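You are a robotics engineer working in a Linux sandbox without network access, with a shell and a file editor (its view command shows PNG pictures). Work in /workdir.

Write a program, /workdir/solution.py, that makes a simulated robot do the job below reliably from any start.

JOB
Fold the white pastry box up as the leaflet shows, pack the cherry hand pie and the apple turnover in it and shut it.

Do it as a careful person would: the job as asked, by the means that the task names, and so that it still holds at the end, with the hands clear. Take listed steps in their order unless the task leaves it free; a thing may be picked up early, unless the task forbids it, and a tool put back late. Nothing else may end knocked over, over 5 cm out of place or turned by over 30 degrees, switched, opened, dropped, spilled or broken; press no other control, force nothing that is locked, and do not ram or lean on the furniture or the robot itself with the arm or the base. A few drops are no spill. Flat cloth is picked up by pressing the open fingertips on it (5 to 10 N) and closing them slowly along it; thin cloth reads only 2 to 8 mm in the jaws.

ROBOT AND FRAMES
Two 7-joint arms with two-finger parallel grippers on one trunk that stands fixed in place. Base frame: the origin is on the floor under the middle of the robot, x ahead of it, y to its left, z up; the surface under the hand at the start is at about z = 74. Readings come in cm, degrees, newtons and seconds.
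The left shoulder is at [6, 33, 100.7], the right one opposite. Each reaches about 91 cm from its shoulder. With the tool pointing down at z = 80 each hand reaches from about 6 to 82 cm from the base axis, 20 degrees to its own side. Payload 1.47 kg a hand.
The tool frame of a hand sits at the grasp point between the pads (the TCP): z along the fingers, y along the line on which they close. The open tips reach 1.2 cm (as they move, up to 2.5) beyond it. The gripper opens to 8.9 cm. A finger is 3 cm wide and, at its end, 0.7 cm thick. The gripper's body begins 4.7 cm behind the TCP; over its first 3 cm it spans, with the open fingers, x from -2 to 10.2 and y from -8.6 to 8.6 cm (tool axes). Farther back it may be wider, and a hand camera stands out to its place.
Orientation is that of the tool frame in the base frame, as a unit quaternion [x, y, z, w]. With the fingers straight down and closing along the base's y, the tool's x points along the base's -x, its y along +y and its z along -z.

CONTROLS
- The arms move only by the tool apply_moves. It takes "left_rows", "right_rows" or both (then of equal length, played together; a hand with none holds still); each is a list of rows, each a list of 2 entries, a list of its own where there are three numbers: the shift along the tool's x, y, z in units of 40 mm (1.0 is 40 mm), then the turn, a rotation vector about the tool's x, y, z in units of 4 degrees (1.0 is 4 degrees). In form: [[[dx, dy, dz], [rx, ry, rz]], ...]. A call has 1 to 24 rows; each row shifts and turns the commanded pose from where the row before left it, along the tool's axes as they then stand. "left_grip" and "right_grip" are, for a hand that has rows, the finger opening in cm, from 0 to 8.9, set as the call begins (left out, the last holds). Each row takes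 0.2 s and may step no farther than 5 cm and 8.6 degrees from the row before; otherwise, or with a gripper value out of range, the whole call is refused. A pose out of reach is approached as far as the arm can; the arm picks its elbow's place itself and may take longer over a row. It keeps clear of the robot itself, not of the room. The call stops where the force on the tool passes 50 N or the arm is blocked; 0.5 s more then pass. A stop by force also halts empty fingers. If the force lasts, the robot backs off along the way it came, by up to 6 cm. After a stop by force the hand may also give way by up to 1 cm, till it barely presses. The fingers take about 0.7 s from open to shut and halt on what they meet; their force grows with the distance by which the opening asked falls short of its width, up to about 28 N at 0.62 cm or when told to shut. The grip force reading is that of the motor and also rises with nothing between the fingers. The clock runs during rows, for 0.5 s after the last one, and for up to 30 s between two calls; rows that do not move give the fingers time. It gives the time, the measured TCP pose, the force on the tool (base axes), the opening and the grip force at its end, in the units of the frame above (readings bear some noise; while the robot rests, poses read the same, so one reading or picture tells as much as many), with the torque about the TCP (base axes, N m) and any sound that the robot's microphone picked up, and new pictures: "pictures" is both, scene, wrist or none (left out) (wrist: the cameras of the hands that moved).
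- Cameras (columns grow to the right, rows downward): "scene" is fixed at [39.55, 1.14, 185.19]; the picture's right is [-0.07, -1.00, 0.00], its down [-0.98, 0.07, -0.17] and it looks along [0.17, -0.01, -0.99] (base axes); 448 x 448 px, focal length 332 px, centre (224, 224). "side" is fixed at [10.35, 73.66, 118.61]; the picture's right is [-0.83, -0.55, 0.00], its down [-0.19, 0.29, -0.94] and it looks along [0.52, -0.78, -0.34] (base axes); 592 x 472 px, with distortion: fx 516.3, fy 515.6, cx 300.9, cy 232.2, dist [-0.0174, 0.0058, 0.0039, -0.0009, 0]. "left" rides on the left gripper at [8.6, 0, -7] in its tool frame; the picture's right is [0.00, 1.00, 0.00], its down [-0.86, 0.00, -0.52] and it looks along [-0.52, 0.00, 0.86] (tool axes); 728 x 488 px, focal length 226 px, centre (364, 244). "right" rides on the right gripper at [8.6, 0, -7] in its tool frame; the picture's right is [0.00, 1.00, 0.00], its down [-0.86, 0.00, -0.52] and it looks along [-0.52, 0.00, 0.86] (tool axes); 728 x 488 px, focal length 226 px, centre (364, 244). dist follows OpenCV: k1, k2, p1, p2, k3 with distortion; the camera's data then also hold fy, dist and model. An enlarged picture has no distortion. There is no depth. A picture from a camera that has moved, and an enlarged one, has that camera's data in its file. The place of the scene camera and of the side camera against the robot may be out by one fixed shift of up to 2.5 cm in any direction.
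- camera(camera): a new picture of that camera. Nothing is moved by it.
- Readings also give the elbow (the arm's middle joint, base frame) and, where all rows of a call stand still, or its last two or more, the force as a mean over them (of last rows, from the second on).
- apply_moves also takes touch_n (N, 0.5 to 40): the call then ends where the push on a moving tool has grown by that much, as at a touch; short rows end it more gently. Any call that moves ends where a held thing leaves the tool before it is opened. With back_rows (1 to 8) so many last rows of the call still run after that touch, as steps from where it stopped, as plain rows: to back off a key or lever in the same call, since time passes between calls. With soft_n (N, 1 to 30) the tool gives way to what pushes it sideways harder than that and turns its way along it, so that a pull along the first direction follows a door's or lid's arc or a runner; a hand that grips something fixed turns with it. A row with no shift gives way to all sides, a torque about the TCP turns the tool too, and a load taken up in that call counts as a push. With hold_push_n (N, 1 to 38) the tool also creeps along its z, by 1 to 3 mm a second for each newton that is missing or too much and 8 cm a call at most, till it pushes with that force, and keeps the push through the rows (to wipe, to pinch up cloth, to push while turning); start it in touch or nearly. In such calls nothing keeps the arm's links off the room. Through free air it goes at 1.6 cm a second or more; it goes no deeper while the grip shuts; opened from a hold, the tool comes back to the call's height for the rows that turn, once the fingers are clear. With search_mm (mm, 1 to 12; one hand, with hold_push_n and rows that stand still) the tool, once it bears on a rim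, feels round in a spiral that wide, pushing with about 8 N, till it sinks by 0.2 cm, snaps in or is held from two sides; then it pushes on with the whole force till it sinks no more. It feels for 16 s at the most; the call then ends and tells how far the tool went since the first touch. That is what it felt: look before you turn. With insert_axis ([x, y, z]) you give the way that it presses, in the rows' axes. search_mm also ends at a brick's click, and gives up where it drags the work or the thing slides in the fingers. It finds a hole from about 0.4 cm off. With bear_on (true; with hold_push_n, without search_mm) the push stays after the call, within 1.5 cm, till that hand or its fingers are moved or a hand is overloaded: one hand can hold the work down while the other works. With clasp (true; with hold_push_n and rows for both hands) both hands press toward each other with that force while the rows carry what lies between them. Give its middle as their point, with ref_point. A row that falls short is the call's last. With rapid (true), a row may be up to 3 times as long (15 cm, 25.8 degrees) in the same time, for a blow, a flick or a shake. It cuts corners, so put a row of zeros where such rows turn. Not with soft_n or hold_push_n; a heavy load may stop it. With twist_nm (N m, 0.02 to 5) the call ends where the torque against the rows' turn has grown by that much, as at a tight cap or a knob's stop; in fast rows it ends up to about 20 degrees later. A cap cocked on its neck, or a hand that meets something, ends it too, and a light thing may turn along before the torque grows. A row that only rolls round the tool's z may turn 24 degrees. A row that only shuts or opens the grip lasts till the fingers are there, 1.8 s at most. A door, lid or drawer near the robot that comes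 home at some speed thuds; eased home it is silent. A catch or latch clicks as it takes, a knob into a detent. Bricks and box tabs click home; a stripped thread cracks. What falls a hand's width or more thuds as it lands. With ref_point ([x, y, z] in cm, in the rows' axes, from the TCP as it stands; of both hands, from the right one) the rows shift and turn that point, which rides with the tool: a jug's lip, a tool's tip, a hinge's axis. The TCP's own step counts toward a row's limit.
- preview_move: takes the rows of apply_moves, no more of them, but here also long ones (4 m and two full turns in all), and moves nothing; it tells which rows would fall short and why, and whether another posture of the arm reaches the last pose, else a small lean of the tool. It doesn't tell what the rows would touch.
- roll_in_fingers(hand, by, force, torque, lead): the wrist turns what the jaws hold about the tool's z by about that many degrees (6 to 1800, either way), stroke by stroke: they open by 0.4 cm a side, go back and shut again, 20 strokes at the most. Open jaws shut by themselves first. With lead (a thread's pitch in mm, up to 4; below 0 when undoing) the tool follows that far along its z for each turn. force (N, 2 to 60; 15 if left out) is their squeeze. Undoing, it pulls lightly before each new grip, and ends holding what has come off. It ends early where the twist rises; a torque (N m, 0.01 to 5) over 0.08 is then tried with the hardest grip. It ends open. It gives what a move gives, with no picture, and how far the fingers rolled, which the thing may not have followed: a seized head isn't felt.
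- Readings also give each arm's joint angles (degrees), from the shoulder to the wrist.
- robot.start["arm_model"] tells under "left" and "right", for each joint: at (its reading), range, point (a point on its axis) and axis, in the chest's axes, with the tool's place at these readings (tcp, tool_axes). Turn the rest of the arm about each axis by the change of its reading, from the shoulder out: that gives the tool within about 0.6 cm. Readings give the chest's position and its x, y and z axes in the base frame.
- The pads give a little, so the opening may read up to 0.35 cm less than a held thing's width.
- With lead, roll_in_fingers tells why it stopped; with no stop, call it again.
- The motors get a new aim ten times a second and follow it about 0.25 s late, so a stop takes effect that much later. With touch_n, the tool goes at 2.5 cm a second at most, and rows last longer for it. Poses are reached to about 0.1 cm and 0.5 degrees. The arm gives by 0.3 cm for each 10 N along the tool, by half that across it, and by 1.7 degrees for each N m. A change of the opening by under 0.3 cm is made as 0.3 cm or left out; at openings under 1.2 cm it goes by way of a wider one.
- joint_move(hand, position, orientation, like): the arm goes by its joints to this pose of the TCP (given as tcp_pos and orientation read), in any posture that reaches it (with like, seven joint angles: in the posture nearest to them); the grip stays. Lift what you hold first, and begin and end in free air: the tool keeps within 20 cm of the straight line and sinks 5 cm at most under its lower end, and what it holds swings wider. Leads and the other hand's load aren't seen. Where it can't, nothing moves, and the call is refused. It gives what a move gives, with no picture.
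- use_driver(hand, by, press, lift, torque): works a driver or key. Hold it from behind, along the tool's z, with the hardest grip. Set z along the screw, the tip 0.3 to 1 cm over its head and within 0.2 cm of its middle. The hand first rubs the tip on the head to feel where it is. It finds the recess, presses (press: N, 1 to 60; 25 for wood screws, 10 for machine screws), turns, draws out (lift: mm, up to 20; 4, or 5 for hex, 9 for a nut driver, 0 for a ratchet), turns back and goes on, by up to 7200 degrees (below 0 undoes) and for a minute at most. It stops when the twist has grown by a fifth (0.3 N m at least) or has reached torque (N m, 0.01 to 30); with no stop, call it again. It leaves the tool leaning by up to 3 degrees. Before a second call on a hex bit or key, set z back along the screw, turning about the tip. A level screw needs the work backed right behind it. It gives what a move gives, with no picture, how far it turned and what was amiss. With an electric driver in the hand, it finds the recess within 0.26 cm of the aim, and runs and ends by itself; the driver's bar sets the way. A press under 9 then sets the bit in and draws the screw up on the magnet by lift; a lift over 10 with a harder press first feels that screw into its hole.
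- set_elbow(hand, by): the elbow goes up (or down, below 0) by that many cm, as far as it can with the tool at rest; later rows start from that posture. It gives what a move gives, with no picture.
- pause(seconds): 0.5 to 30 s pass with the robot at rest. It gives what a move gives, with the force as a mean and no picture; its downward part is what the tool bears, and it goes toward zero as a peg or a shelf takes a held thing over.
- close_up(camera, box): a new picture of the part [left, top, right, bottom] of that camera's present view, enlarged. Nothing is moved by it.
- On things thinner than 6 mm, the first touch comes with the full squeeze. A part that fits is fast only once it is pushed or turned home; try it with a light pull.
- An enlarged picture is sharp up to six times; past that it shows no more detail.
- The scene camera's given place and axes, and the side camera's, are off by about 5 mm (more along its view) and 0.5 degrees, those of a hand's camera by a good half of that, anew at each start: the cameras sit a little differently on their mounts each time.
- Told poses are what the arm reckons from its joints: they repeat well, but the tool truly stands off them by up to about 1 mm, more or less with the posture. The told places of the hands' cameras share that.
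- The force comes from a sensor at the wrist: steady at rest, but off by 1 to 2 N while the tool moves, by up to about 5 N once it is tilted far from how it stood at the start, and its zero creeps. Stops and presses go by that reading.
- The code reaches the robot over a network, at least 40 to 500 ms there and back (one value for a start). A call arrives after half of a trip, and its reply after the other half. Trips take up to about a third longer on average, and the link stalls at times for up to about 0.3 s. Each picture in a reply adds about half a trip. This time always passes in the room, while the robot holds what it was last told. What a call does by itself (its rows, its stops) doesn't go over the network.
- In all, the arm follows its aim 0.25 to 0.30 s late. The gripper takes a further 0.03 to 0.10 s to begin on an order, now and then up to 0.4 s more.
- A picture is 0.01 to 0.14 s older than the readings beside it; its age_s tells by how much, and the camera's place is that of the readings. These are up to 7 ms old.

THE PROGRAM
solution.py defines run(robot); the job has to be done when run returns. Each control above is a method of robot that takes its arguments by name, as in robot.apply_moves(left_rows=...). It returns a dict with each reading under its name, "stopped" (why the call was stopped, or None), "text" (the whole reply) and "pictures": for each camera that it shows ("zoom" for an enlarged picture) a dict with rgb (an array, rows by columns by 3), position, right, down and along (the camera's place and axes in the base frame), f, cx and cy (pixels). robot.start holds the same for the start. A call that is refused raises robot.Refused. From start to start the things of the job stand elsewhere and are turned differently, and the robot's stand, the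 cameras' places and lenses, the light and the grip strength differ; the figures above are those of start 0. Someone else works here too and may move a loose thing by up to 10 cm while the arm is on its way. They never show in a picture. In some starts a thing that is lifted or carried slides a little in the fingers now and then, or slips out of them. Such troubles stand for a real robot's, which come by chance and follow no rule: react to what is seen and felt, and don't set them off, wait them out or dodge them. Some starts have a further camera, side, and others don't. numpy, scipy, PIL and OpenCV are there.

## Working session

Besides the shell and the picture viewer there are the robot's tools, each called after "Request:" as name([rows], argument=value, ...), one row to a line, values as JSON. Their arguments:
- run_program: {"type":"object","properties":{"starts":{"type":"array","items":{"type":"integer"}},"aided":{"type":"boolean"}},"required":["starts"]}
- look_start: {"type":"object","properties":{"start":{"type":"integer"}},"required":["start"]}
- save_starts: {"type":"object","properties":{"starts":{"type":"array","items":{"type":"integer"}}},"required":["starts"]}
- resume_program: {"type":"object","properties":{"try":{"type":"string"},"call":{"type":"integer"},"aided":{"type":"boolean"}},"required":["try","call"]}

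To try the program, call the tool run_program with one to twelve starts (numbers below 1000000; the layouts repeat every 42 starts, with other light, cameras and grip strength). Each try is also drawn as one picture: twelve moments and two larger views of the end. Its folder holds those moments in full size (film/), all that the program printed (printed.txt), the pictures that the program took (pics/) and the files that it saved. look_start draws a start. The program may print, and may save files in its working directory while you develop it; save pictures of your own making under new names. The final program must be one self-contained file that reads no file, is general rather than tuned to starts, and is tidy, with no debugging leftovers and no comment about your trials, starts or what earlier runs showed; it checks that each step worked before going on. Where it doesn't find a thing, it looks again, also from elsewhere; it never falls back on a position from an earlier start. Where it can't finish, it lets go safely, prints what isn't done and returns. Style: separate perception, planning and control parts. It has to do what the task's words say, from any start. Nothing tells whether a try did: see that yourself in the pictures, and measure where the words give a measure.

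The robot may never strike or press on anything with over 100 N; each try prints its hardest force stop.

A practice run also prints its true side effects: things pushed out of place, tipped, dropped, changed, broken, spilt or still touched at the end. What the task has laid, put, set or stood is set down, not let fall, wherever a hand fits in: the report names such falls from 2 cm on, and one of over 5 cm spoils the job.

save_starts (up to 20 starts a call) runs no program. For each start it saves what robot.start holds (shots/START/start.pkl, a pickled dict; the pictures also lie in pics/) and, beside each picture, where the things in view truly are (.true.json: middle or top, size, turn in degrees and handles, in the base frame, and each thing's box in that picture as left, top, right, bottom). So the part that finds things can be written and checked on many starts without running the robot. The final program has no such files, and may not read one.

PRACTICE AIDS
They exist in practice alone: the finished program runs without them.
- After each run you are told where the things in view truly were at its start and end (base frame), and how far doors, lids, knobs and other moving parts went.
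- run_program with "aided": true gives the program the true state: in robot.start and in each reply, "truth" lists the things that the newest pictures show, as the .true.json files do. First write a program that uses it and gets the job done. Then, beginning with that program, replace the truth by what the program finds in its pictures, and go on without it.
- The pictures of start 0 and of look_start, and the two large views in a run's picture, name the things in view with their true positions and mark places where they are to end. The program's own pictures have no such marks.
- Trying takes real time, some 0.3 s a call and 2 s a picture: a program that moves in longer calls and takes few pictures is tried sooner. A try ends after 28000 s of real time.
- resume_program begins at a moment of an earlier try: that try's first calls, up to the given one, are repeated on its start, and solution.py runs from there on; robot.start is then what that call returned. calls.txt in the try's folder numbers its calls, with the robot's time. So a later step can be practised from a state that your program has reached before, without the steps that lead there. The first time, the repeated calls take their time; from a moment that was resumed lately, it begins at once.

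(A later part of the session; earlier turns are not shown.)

View /workdir/pics/m.png

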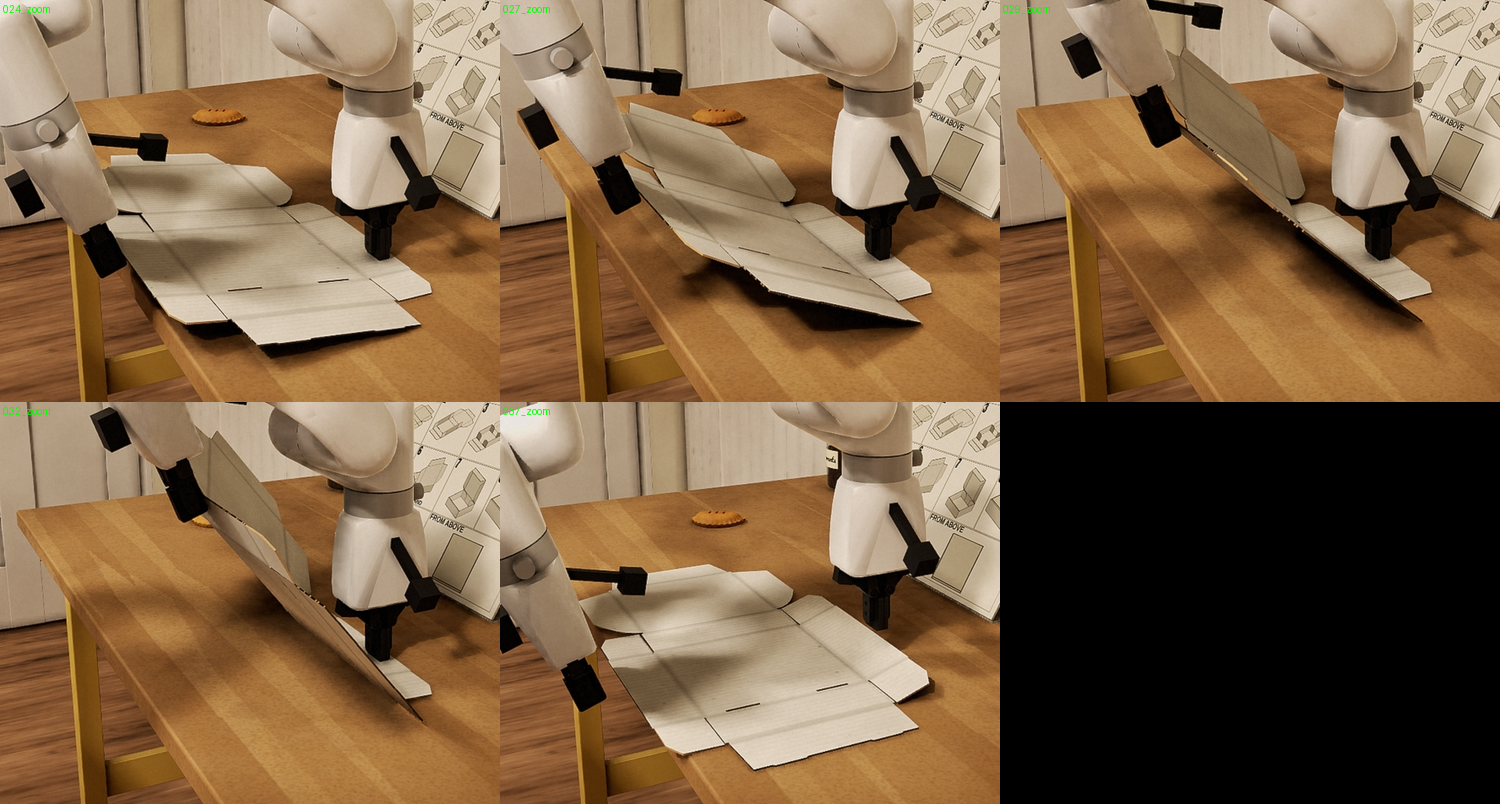

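```bash
cd /workdir && ls && ls src dev runs && cat src/a_head.py src/b_control.py src/d_plan.py
```

```text
__pycache__
dev
pics
runs
shots
solution.py
src
start0
dev:
dbg.py
e1.py
e2.py
e3.py
e4.py
e5.py
e6.py
kin.py
lib0.py
lib1.py
mk.sh
mos.py
offline.py
top.py
util.py

runs:
002_start0
003_start0
004_start4
005_start4
006_start4
007_start4
008_start4
009_start4
010_start4

src:
a_head.py
b_control.py
d_plan.py
"""Fold the pastry box as the leaflet shows, pack both pastries and shut it.

The file has five parts: geometry, control of the arms, perception, planning
of the finger paths, and the job itself.  Lengths are in cm, angles in degrees.
"""
import cv2
import numpy as np
from scipy import ndimage, optimize
from scipy.spatial.transform import Rotation


class Trouble(Exception):
    """A step cannot be done or did not work."""


# ======================================================================
# Geometry
# ======================================================================

UP = np.array([0.0, 0.0, 1.0])

# The shut fingers form a blade; its end lies this far beyond the TCP.
TIP = 2.45
BLADE_HALF_WIDTH = 1.5
FINGER_THICKNESS = 0.65

# The blank, in its own frame: u across it, v from the front wall to the lid.
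CARD = 0.16
HALF_U, HALF_V = 9.1, 8.97
SIDE_HEIGHT, WALL_HEIGHT = 5.45, 5.4
EAR_V, EAR_LENGTH = 8.71, 5.85
RIM, INNER_HEIGHT = 0.48, 5.3
LID_LENGTH, LID_HALF_U = 17.2, 8.75
WING_HEIGHT, FLAP_HEIGHT = 4.7, 4.6
LID_V = HALF_V + WALL_HEIGHT


def unit(vector):
    vector = np.asarray(vector, float)
    return vector / np.linalg.norm(vector)


def sind(angle):
    return np.sin(np.radians(angle))


def cosd(angle):
    return np.cos(np.radians(angle))


def wrap(angle):
    return (angle + 180.0) % 360.0 - 180.0


def turn(axis, angle):
    return Rotation.from_rotvec(unit(axis) * np.radians(angle)).as_matrix()


def rotvec(first, second):
    """The turn from one orientation to another, in the axes of the first."""
    return np.degrees(Rotation.from_matrix(first.T @ second).as_rotvec())


def aim(fingers, camera):
    """Tool axes with the fingers along one direction and the camera on the side of another."""
    z = unit(fingers)
    x = unit(np.asarray(camera, float) - z * np.dot(camera, z))
    return np.stack([x, np.cross(z, x), z], axis=1)


def pose_at(point, axes, spot=(0.0, 0.0, TIP)):
    """The tool pose that puts a spot of the tool (tool axes) on a point."""
    return np.asarray(point, float) - axes @ np.asarray(spot, float), axes


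def shifted(pose, shift):
    return pose[0] + np.asarray(shift, float), pose[1]


class BoxFrame:
    """Where the box lies: u points away from the robot, v to the lid, w up from the table."""

    def __init__(self, centre, heading, table_z):
        self.origin = np.array([centre[0], centre[1], table_z], float)
        self.heading = wrap(heading)
        self.sense = 1 if self.heading > 0 else -1
        self.v = np.array([cosd(heading), sind(heading), 0.0])
        self.u = self.sense * np.cross(self.v, UP)
        self.axes = np.stack([self.u, self.v, UP], axis=1)

    def at(self, u, v, w=0.0):
        return self.origin + self.axes @ np.array([u, v, w], float)

    def along(self, u, v, w=0.0):
        return self.axes @ np.array([u, v, w], float)

    def local(self, points):
        return (np.asarray(points, float) - self.origin) @ self.axes


# ======================================================================
# Control
# ======================================================================

STILL = [[0.0, 0.0, 0.0], [0.0, 0.0, 0.0]]
MAX_ROWS = 24
FAST, SLOW = 4.0, 0.7


class Kinematics:
    """The joints of one arm, from the model that the robot gives."""

    def __init__(self, model, chest):
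        self.zero = np.array(model["at"], float)
        self.low, self.high = np.array(model["range"], float).T
        self.points = np.array(model["point"], float) + chest
        self.axes = np.array([unit(axis) for axis in model["axis"]])
        self.tcp = np.array(model["tcp"], float) + chest
        self.tool = Rotation.from_matrix(np.array(model["tool_axes"], float).T).as_matrix()
        self.shoulder = self.points[0]

    def forward(self, angles):
        """The tool pose, and the place and axis of each joint."""
        turns = Rotation.from_rotvec(self.axes * np.radians(angles - self.zero)[:, None]).as_matrix()
        axes, shift, points, directions = np.eye(3), np.zeros(3), [], []
        for point, axis, joint in zip(self.points, self.axes, turns):
            points.append(axes @ point + shift)
            directions.append(axes @ axis)
            shift = shift + axes @ (point - joint @ point)
            axes = axes @ joint
        return axes @ self.tcp + shift, axes @ self.tool, np.array(points), np.array(directions)

    def solve(self, pose):
        """Joint angles for a pose with the elbow straight up, or None if there are none."""
        position, axes = pose
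        wrist = position - 24.7 * axes[:, 2] - self.shoulder
        bearing = np.degrees(np.arctan2(wrist[1], wrist[0]))
        camera = np.degrees(np.arctan2(axes[1, 0], axes[0, 0]))
        sense = np.sign(self.axes[0][2])
        angles = np.array([sense * bearing, 20.0, 0.0, 90.0, 0.0, 70.0, 0.0])
        trials = [np.r_[angles[:6], np.clip(s * wrap(camera - bearing), -170, 170)] for s in (1, -1)]
        angles = min(trials, key=lambda trial: np.linalg.norm(rotvec(self.forward(trial)[1], axes)))
        free = [0, 1, 3, 4, 5, 6]
        for _ in range(40):
            tcp, tool, points, directions = self.forward(angles)
            error = np.r_[(position - tcp) / 30.0, Rotation.from_matrix(axes @ tool.T).as_rotvec()]
            if np.linalg.norm(error) < 2e-3:
                return angles
            jacobian = np.vstack([np.cross(directions, tcp - points).T / 30.0, directions.T])[:, free]
            step = np.linalg.solve(jacobian.T @ jacobian + 1e-3 * np.eye(6), jacobian.T @ error)
            angles[free] += np.degrees(step * min(1.0, 0.5 / np.abs(step).max()))
            angles = np.clip(angles, self.low + 3, self.high - 3)
        return None


class Arm:
    """One arm: its readings, and moves given as tool poses in the base frame."""

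    def __init__(self, body, name, kinematics):
        self.body, self.name, self.kinematics = body, name, kinematics

    def reading(self, key):
        return self.body.readings[f"{self.name}_{key}"]

    @property
    def pose(self):
        return (np.array(self.reading("tcp_pos"), float),
                Rotation.from_quat(self.reading("orientation")).as_matrix())

    @property
    def tip(self):
        position, axes = self.pose
        return position + TIP * axes[:, 2]

    @property
    def force(self):
        return np.array(self.reading("ft_force"), float)

    @property
    def gap(self):
        return self.reading("finger_gap")

    def move(self, path, step=FAST, grip=None, **options):
        """Follow a pose or a list of poses.  Returns whether a touch ended the move."""
        path = [path] if isinstance(path, tuple) else path
        return self.body.move({self: path}, step, {self: grip}, **options)

    def shift(self, shift, step=FAST, **options):
        return self.move(shifted(self.pose, shift), step, **options)

    def set_grip(self, gap, rows=1):
        self.body.call("apply_moves", **{f"{self.name}_rows": [STILL] * rows, f"{self.name}_grip": gap})

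    def twist(self, position, axes):
        """How far the camera is turned from the way in which the arm reaches out."""
        upright = Rotation.align_vectors([-UP], [axes[:, 2]])[0].as_matrix()
        camera = upright @ axes[:, 0]
        reach = position - 20.0 * axes[:, 2] - self.kinematics.shoulder
        return wrap(np.degrees(np.arctan2(camera[1], camera[0]) - np.arctan2(reach[1], reach[0])))

    def route(self, goal, height):
        """A way to a pose by way of a safe height, on which the wrist turns clear of its stop."""
        start = self.pose
        ends = [shifted(pose, max(0.0, height - pose[0][2]) * UP) for pose in (start, goal)]
        twists = [self.twist(*pose) for pose in ends]
        count = 1 + int(max(np.linalg.norm(ends[1][0] - ends[0][0]) / 12.0, abs(twists[1] - twists[0]) / 24.0))
        path = [ends[0]]
        for share in np.arange(1, count) / count:
            position = (1 - share) * ends[0][0] + share * ends[1][0]
            fingers = unit((1 - share) * start[1][:, 2] + share * goal[1][:, 2])
            axes = aim(fingers, [1.0, 0.0, 0.0])
            miss = (1 - share) * twists[0] + share * twists[1] - self.twist(position, axes)
            path.append((position, axes @ turn(UP, -miss)))
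        return path + [ends[1], goal]

    def travel(self, goal, height, grip=None, **options):
        self.move(self.route(goal, height), grip=grip, **options)

    def bear(self, force):
        """Press on what lies just under the fingers, and stay pressing."""
        self.body.call("apply_moves", **{f"{self.name}_rows": [STILL] * 4}, hold_push_n=force, bear_on=True)


class Body:
    """The robot: its two arms, its cameras and its newest readings."""

    def __init__(self, robot):
        self.robot = robot
        self.readings = dict(robot.start)
        self.heard = ""
        chest = np.array(robot.start["chest position"], float)
        self.left, self.right = (Arm(self, name, Kinematics(robot.start["arm_model"][name], chest))
                                 for name in ("left", "right"))

    def call(self, control, **arguments):
        reply = getattr(self.robot, control)(**arguments)
        self.readings.update(reply)
        return reply

    def picture(self, camera):
        return self.call("camera", camera=camera)["pictures"][camera]

    def close_up(self, camera, box):
        return self.call("close_up", camera=camera, box=[int(round(edge)) for edge in box])["pictures"]["zoom"]

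    @staticmethod
    def rows_along(paths, step):
        """Rows for each arm that lead through its poses, all arms in step."""
        count = max(len(path) for path in paths.values())
        rows = {arm: [] for arm in paths}
        now = {arm: arm.pose for arm in paths}
        for index in range(count):
            goals = {arm: path[min(index, len(path) - 1)] for arm, path in paths.items()}
            legs = {arm: (goals[arm][0] - now[arm][0], rotvec(now[arm][1], goals[arm][1])) for arm in paths}
            parts = int(np.ceil(max(max(np.linalg.norm(shift) / step, np.linalg.norm(spin) / 8.0)
                                    for shift, spin in legs.values()) - 0.01))
            for arm, (shift, spin) in legs.items():
                for part in range(parts):
                    axes = now[arm][1] @ Rotation.from_rotvec(np.radians(spin) * part / parts).as_matrix()
                    rows[arm].append([(axes.T @ shift / parts / 4.0).tolist(), (spin / parts / 4.0).tolist()])
            if parts:
                now = goals
        return rows

    def move(self, paths, step=FAST, grips=None, settle=0, **options):
        """Move one arm or both.  Returns whether a touch ended the move."""
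        rows = {arm: steps + [STILL] * settle or [STILL] for arm, steps in self.rows_along(paths, step).items()}
        for first in range(0, len(next(iter(rows.values()))), MAX_ROWS):
            arguments = {f"{arm.name}_rows": steps[first:first + MAX_ROWS] for arm, steps in rows.items()}
            arguments.update({f"{arm.name}_grip": gap for arm, gap in (grips or {}).items() if gap is not None})
            stopped = self.call("apply_moves", **arguments, **options)["stopped"]
            if stopped and "as much as was asked" in stopped:
                return True
            if stopped:
                raise Trouble(f"a move was stopped ({stopped})")
        return False


# ======================================================================
# Planning
# ======================================================================


def fold_pose(hinge, inward, length, angle, tilt, camera, depth=1.8):
    """The tool pose that holds a flap at an angle with the blade's narrow side.

    The flap turns about a level crease through `hinge`, towards `inward`.  Its
    edge rests on the blade `depth` above the end till the flap lies along the
    blade; from there on the blade's corner bears on its face.  `camera` is +1
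    if the camera leads and -1 if it trails.
    """
    flap = -inward * cosd(angle) + UP * sind(angle)
    outside = -inward * sind(angle) - UP * cosd(angle)
    fingers = inward * sind(tilt) - UP * cosd(tilt)
    corner = hinge + length * flap + CARD / 2 * outside
    corner = corner + depth * (fingers if angle < 90 - tilt else -flap)
    return pose_at(corner, aim(fingers, camera * inward), (camera * BLADE_HALF_WIDTH, 0.0, TIP))


def sweep(first, last, step=7.0):
    return np.linspace(first, last, int(np.ceil(abs(last - first) / step)) + 1)
```

```bash
cd /workdir && cat dev/dbg.py dev/e6.py dev/mk.sh dev/mos.py dev/offline.py dev/util.py; cat runs/010_start4/calls.txt; cat shots/4/pics/*scene*.true.json | head -c 5000
```

```text
# ---------------- development aids ----------------
np.set_printoptions(precision=2, suppress=True, linewidth=200)
SHORT={'left side':'LS','right side':'RS','left front ear':'LFE','right front ear':'RFE','left back ear':'LBE','right back ear':'RBE','front wall':'FW','wall top':'WT','inner wall':'IW','back wall':'BW','lid':'LID','lid flap':'FL','left lid wing':'LW','right lid wing':'RW'}
TRUTH={}; FRESH=set(); NCALL=[0]; CAMS={}
def _note(rep):
    FRESH.clear()
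    for t in rep.get('truth',[]) or []:
        k=t['name'].replace('white pastry box ',''); TRUTH[k]=t; FRESH.add(k)
_call=Body.call
def _dcall(self,control,**a):
    NCALL[0]+=1
    rep=_call(self,control,**a); _note(rep)
    tx=rep.get('text','')
    for line in tx.split('\n'):
        if any(w in line for w in ('sound','click','thud','heard','short','clear of')): print('   !!',NCALL[0],line[:170])
    return rep
Body.call=_dcall
def true_box():
    t=TRUTH['white pastry box']
    return BoxFrame(t['centre'],t['yaw']+90,74.0)
def angs(*ks): return ' '.join(f"{v}={TRUTH[k]['now']:.0f}" for k,v in SHORT.items() if k in FRESH and 'now' in TRUTH[k] and ((not ks and abs(TRUTH[k]['now'])>1.5) or v in ks))
def log(tag,arm=None,*ks,q=False):
    t=TRUTH.get('white pastry box'); s=f"[{NCALL[0]}] {tag} | box {t['centre']} {t['yaw']:.0f} {t['tilt']} {angs(*ks)}" if t else f"[{NCALL[0]}] {tag}"
    if arm: s+=f" | tip {arm.tip} F {arm.force}"+(f" q {np.round(arm.reading('joint angles')).astype(int)}" if q else '')
    print(s)
def snap(body,P,size=45,c='side'):
    if c not in CAMS: CAMS[c]=body.robot.start.get('pictures',{}).get(c) or body.picture(c)
    cam=CAMS[c]; d=np.asarray(P,float)-cam['position']; z=d@cam['along']; u=cam['cx']+cam['f']*(d@cam['right'])/z; v=cam['cy']+cam['f']*(d@cam['down'])/z
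    H,W=cam['rgb'].shape[:2]; w=min(cam['f']*size/z/2,W/2); h=w*H/W
    u=np.clip(u,w,W-w); v=np.clip(v,h,H-h)
    return body.close_up(c,[u-w,v-h,u+w,v+h])
def begin(robot):
    import pickle
    if 'arm_model' not in robot.start:
        robot.start['arm_model']=ARM_MODEL
    _note(robot.start); return Body(robot)
ARM_MODEL={'left': {'at': [-31.6, -15.95, -17.18, 120.78, -4.79, 74.7, 133.17], 'range': [[-175.0, 175.0], [-116.0, 118.0], [-175.0, 175.0], [-3.0, 181.0], [-175.0, 175.0], [-95.0, 178.0], [-175.0, 175.0]], 'point': [[6.0, 33.0, 0.0], [6.0, 33.0, 0.0], [-0.86, 28.78, 28.17], [2.44, 32.63, 29.55], [25.94, 58.67, 27.86], [25.94, 58.67, 27.86], [31.12, 64.19, 18.14]], 'axis': [[0.0, 0.0, -1.0], [-0.524, 0.8517, 0.0], [0.234, 0.144, -0.9615], [-0.7425, 0.6649, -0.0812], [-0.659, -0.7034, 0.2665], [-0.7299, 0.6836, -0.0007], [0.0014, 0.0025, 1.0]], 'slides': [False, False, False, False, False, False, False], 'tcp': [31.1, 64.15, 3.16], 'tool_axes': [[-1.0, -0.0008, 0.0014], [-0.0008, 1.0, -0.0025], [-0.0014, -0.0025, -1.0]]}, 'right': {'at': [-12.89, 7.95, -23.72, 96.86, 3.3, 75.94, 142.79], 'range': [[-175.0, 175.0], [-116.0, 118.0], [-175.0, 175.0], [-3.0, 181.0], [-175.0, 175.0], [-95.0, 178.0], [-175.0, 175.0]], 'point': [[6.0, -33.0, 0.0], [6.0, -33.0, 0.0], [9.95, -33.9, 29.02], [14.12, -37.03, 28.35], [42.34, -57.9, 27.5], [42.34, -57.9, 27.5], [48.39, -62.49, 17.79]], 'axis': [[0.0, 0.0, 1.0], [0.2231, 0.9748, 0.0], [0.1348, -0.0309, 0.9904], [0.5927, 0.8035, -0.0556], [0.7723, -0.5865, -0.244], [0.6048, 0.7964, 0.0001], [-0.0008, 0.0007, -1.0]], 'slides': [False, False, False, False, False, False, False], 'tcp': [48.38, -62.48, 2.81], 'tool_axes': [[-1.0, 0.0001, 0.0008], [0.0001, 1.0, 0.0007], [-0.0008, 0.0007, -1.0]]}}
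def hold(arm,P,axes,N=15,h=88):
    arm.travel(pose_at(P+0.5*UP,axes),h,grip=0); arm.bear(N)
def run(robot):
    b=begin(robot); B=true_box(); F,L=b.right,b.left
    R=aim(-UP,[1,0,0])
    F.travel(pose_at([33,-30,73],R),90,grip=0); log('F',F,q=True)
    F.shift([4,0,0],step=0.2,touch_n=2); edge=F.tip[0]+1.5; print('edge',edge); F.shift([-1,0,0])
    T=BoxFrame((edge+11,-8),90,74)
    pts={F:(0,-17),L:(0,27)}
    for a,p in pts.items(): a.travel(pose_at(B.at(*p,0.6),R),88,grip=0); log('over',a,q=True)
    b.move({F:[F.pose],L:[L.pose]},settle=3,hold_push_n=15); log('press',F); log('press',L)
    b.move({a:[shifted(a.pose,T.at(*p)-B.at(*p))] for a,p in pts.items()},step=1.0,hold_push_n=15); log('drag',F); log('drag',L)
    b.move({a:[shifted(a.pose,5*UP)] for a in pts}); b.picture('side'); log('dragged')
    B=true_box(); V=B.at(0,0,6)
    hold(F,B.at(13,-4),aim(-UP,B.v*-1+B.u*0.0),15); log('hold',F,q=True)
    B=true_box()
    def lift(a): return fold_pose(B.at(HALF_U,4,CARD/2),B.u,2*HALF_U+SIDE_HEIGHT,a,20,1)
    L.travel(shifted(lift(0),-1.5*B.u),88); log('L at',L,q=True)
    L.move(shifted(lift(0),0.15*B.u),SLOW); log('touch',L)
    for a0,a1 in ((0,8),(8,25),(25,45),(45,55)):
        L.move([shifted(lift(a),0.15*B.u) for a in sweep(a0,a1,2)],1.0,settle=2); snap(b,V,55); log(f'T{a1}',L,q=True)
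    L.move([lift(a) for a in sweep(55,0,3)],1.5); L.shift(-2*B.u); log('down',L); F.shift(5*UP); snap(b,V,55); log('released',F)
#!/bin/bash
cd /workdir; cat src/*.py dev/dbg.py "$@" > solution.py; python3 -m py_compile solution.py
import sys, glob, numpy as np
from PIL import Image, ImageDraw
# usage: mos.py run cols width [indices...]  -> pics/m.png
run=sys.argv[1]; cols=int(sys.argv[2]); W=int(sys.argv[3])
d=glob.glob(f'/workdir/runs/{run}*')[0]
fs=sorted(f for f in glob.glob(d+'/pics/*.png') if not f.split('/')[-1].startswith('000'))
if len(sys.argv)>4:
    if sys.argv[4]=='film': fs=sorted(glob.glob(d+'/film/*.png'))
    elif sys.argv[4]=='own': fs=sorted(f for f in glob.glob(d+'/*.png') if 'film' not in f)
    else:
        sel=[]
        for a in sys.argv[4:]:
            if ':' in a: lo,hi=a.split(':'); sel+=fs[int(lo) if lo else None:int(hi) if hi else None]
            else: sel.append(fs[int(a)])
        fs=sel
ims=[]
for f in fs:
    im=Image.open(f).convert('RGB'); im=im.resize((W,int(W*im.height/im.width)),Image.LANCZOS); ImageDraw.Draw(im).text((3,3),f.split('/')[-1][:-4],fill=(0,255,0)); ims.append(im)
rows=[ims[i:i+cols] for i in range(0,len(ims),cols)]
H=[max(i.height for i in r) for r in rows]
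out=Image.new('RGB',(W*cols,sum(H))); y=0
for r,h in zip(rows,H):
    for j,i in enumerate(r): out.paste(i,(j*W,y))
    y+=h
out.save('/workdir/pics/m.png'); print(len(fs),out.size)
import glob, pickle
exec(''.join(open(f).read() for f in sorted(glob.glob('/workdir/src/*.py'))))
np.set_printoptions(precision=1, suppress=True, linewidth=200)
st=pickle.load(open('/workdir/shots/4/start.pkl','rb'))
KIN={h:Kinematics(st['arm_model'][h],np.array(st['chest position'])) for h in ('left','right')}
import json, pickle, numpy as np, cv2
from PIL import Image
def loadpic(base):
    c=json.load(open(base+'.json')); c['rgb']=np.array(Image.open(base+'.png').convert('RGB')); return c
def proj(c,P):
    P=np.asarray(P,float)-np.array(c['position'])
    z=P@np.array(c['along']); x=P@np.array(c['right'])/z; y=P@np.array(c['down'])/z
    if 'dist' in c and c['dist'] is not None:
        k1,k2,p1,p2,k3=c['dist'][:5]; r2=x*x+y*y; g=1+k1*r2+k2*r2*r2+k3*r2**3
        x,y=x*g+2*p1*x*y+p2*(r2+2*x*x), y*g+p1*(r2+2*y*y)+2*p2*x*y
    return np.stack([c['cx']+c['f']*x, c['cy']+c.get('fy',c['f'])*y],-1)
def rect(c,centre,yaw,xr,yr,res,z):
    xs=np.arange(xr[0],xr[1],res); ys=np.arange(yr[1],yr[0],-res)
    X,Y=np.meshgrid(xs,ys); a=np.radians(yaw)
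    P=np.stack([centre[0]+X*np.cos(a)-Y*np.sin(a),centre[1]+X*np.sin(a)+Y*np.cos(a),np.full_like(X,z)],-1)
    uv=(proj(c,P)-0.5).astype(np.float32)
    return cv2.remap(c['rgb'],uv[...,0],uv[...,1],cv2.INTER_CUBIC)
1 5.7 s apply_moves
2 7.9 s apply_moves
3 11.4 s apply_moves
4 12.7 s apply_moves
5 17.1 s apply_moves
6 23.1 s apply_moves
7 25.0 s apply_moves
8 26.6 s apply_moves
9 31.1 s apply_moves
10 32.5 s apply_moves
11 33.0 s camera
12 38.3 s apply_moves
13 40.2 s apply_moves
14 44.2 s apply_moves
15 45.8 s apply_moves
16 48.2 s apply_moves
17 48.8 s close_up
18 52.5 s apply_moves
19 53.0 s close_up
20 56.8 s apply_moves
21 57.3 s close_up
22 60.2 s apply_moves
23 60.6 s close_up
24 65.8 s apply_moves
25 67.2 s apply_moves
26 68.6 s apply_moves
27 69.2 s close_up
{"time_s": 0.0, "things": [{"name": "white pastry box", "centre": [57.3, 5.6, 74.1], "size": [18.2, 17.9, 0.2], "yaw": 1.0, "tilt": 0, "foot_top_z": [74.0, 74.2], "box": [195, 229, 284, 314]}, {"name": "cherry hand pie", "centre": [65.4, 49.8, 75.0], "size": [9.3, 4.9, 2.0], "yaw": 150.0, "tilt": 0, "foot_top_z": [74.0, 76.0], "box": [112, 162, 142, 182]}, {"name": "white pastry box inside", "top": [57.3, 5.7, 74.2], "size": [15.6, 14.6], "yaw": 1.0}, {"name": "apple turnover", "centre": [78.4, -24.9, 75.0], "size": [9.5, 5.1, 2.0], "yaw": -129.0, "tilt": 0, "foot_top_z": [74.0, 76.0], "box": [357, 250, 382, 282]}]}
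```

```bash
cd /workdir && ls pics start0/pics shots/4 shots/4/pics; cat runs/010_start4/printed.txt; python3 -c "
import pickle
s=pickle.load(open('shots/4/start.pkl','rb'))
print(s.keys())
print(s['text'][:3000] if 'text' in s else '')
"
```

```text
pics:
blank_scene.png
leaf_scene.png
leaf_side.png
m.png
mosaic0.png
mosaic10.png
rect0.png

shots/4:
pics
start.pkl

shots/4/pics:
000_left.json
000_left.png
000_left.true.json
000_right.json
000_right.png
000_right.true.json
000_scene.json
000_scene.png
000_scene.true.json
000_side.json
000_side.png
000_side.true.json

start0/pics:
000_left.json
000_left.png
000_right.json
000_right.png
000_scene.json
000_scene.png
000_side.json
000_side.png
[2] F | box [57.3, 5.6, 74.1] 1 0  | tip [ 33.   -29.92  73.11] F [ 0.  -0.4  0.1] q [ 26  -7 -22 169  -9  19  12]
edge 36.485100009799986
[5] over | box [57.3, 5.6, 74.1] 1 0  | tip [ 57.61 -11.52  74.54] F [ 0.  -0.1  0. ] q [ 32  33 -10 107   9  41  17]
[7] over | box [57.3, 5.6, 74.1] 1 0  | tip [56.87 32.63 74.65] F [-0.2  0.3  0.4] q [  1  25   0 120   0  36   0]
[8] press | box [57.4, 5.6, 74.1] 1 0  | tip [ 57.74 -11.45  74.16] F [-6.5 -2.5 16.4]
[8] press | box [57.4, 5.6, 74.1] 1 0  | tip [56.91 32.65 74.09] F [-6.9  1.2 17.3]
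[9] drag | box [49.5, -6.4, 74.1] 0 0  | tip [ 48.21 -24.58  74.14] F [ 3.2  4.3 15.2]
[9] drag | box [49.5, -6.4, 74.1] 0 0  | tip [48.17 19.29 74.1 ] F [ 3.   6.2 14.2]
[11] dragged | box [49.2, -6.7, 74.1] 0 0 
[13] hold | box [49.4, -6.6, 74.1] 0 0  | tip [ 62.49 -10.67  74.14] F [-6.2 -2.3 15.6] q [ 34  42 -14  93  14  46 103]
[14] L at | box [49.5, -6.6, 74.1] 0 0  | tip [32.57 -2.67 71.85] F [-0.3 -0.6  0.1] q [ 32  20  24 138 -67  26 116]
[15] touch | box [49.5, -6.6, 74.1] 0 0  | tip [34.13 -2.55 71.87] F [-1.1 -0.2  0.1]
[17] T8 | box [49.6, -6.6, 75.3] 0 7 LS=2 RS=7 BW=2 | tip [34.42 -2.62 75.02] F [-2.3  1.  -0.4] q [ 28  16  26 138 -57  28 104]
[19] T25 | box [50.4, -6.6, 77.8] 0 24 LS=5 RS=24 BW=7 LID=3 | tip [36.37 -2.59 81.87] F [-3.2  0.6 -0.2] q [ 23   6  31 138 -38  31  86]
[21] T45 | box [52.1, -6.6, 80.3] 0 43 LS=8 RS=43 BW=15 LID=6 | tip [41.1  -2.59 88.57] F [-2.4  0.4  0. ] q [ 21   2  30 130 -26  38  70]
[23] T55 | box [53.2, -6.6, 81.6] 1 52 LS=9 RS=49 BW=20 LID=6 | tip [44.21 -2.54 91.15] F [-1.8  0.1 -0.6] q [ 20   3  29 124 -24  42  65]
[25] down | box [49.8, -6.5, 75.9] 0 12 RS=12 BW=4 | tip [32.02 -2.49 71.84] F [-0.2 -0.2 -0.1]
[27] released | box [49.6, -6.5, 74.1] 0 0 RS=19 BW=2 LID=-2 | tip [ 62.26 -10.7   78.01] F [-0.1 -0.2 -0.4]
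dict_keys(['stopped', 'text', 'clock', 'left_tcp_pos', 'left_orientation', 'left_ft_force', 'left_torque', 'left_finger_gap', 'left_grasp_force', 'left_joint angles', 'left_elbow', 'right_tcp_pos', 'right_orientation', 'right_ft_force', 'right_torque', 'right_finger_gap', 'right_grasp_force', 'right_joint angles', 'right_elbow', 'chest position', 'chest axes', 'pictures', 'arm_model'])
clock: 0.0
left_tcp_pos: [31.09, 64.15, 103.85]
left_orientation: [0.0, 1.0, -0.001, -0.001]
left_ft_force: [0.0, 0.0, 0.0]
left_torque: [0.0, 0.0, 0.0]
left_finger_gap: 8.87
left_grasp_force: 0.1
left_joint angles: [-31.6, -15.9, -17.2, 120.8, -4.8, 74.7, 133.2]
left_elbow: [2.4, 32.6, 130.31]
right_tcp_pos: [48.39, -62.48, 103.52]
right_orientation: [0.0, 1.0, 0.0, 0.0]
right_ft_force: [0.0, 0.0, 0.0]
right_torque: [0.0, 0.0, 0.0]
right_finger_gap: 8.87
right_grasp_force: 0.1
right_joint angles: [-12.9, 8.0, -23.7, 96.9, 3.3, 75.9, 142.8]
right_elbow: [14.09, -37.01, 129.12]
chest position: [0.0, -0.0, 100.7]
chest axes: [[1.0, 0.0, 0.0], [0.0, 1.0, 0.0], [0.0, 0.0, 1.0]]
```

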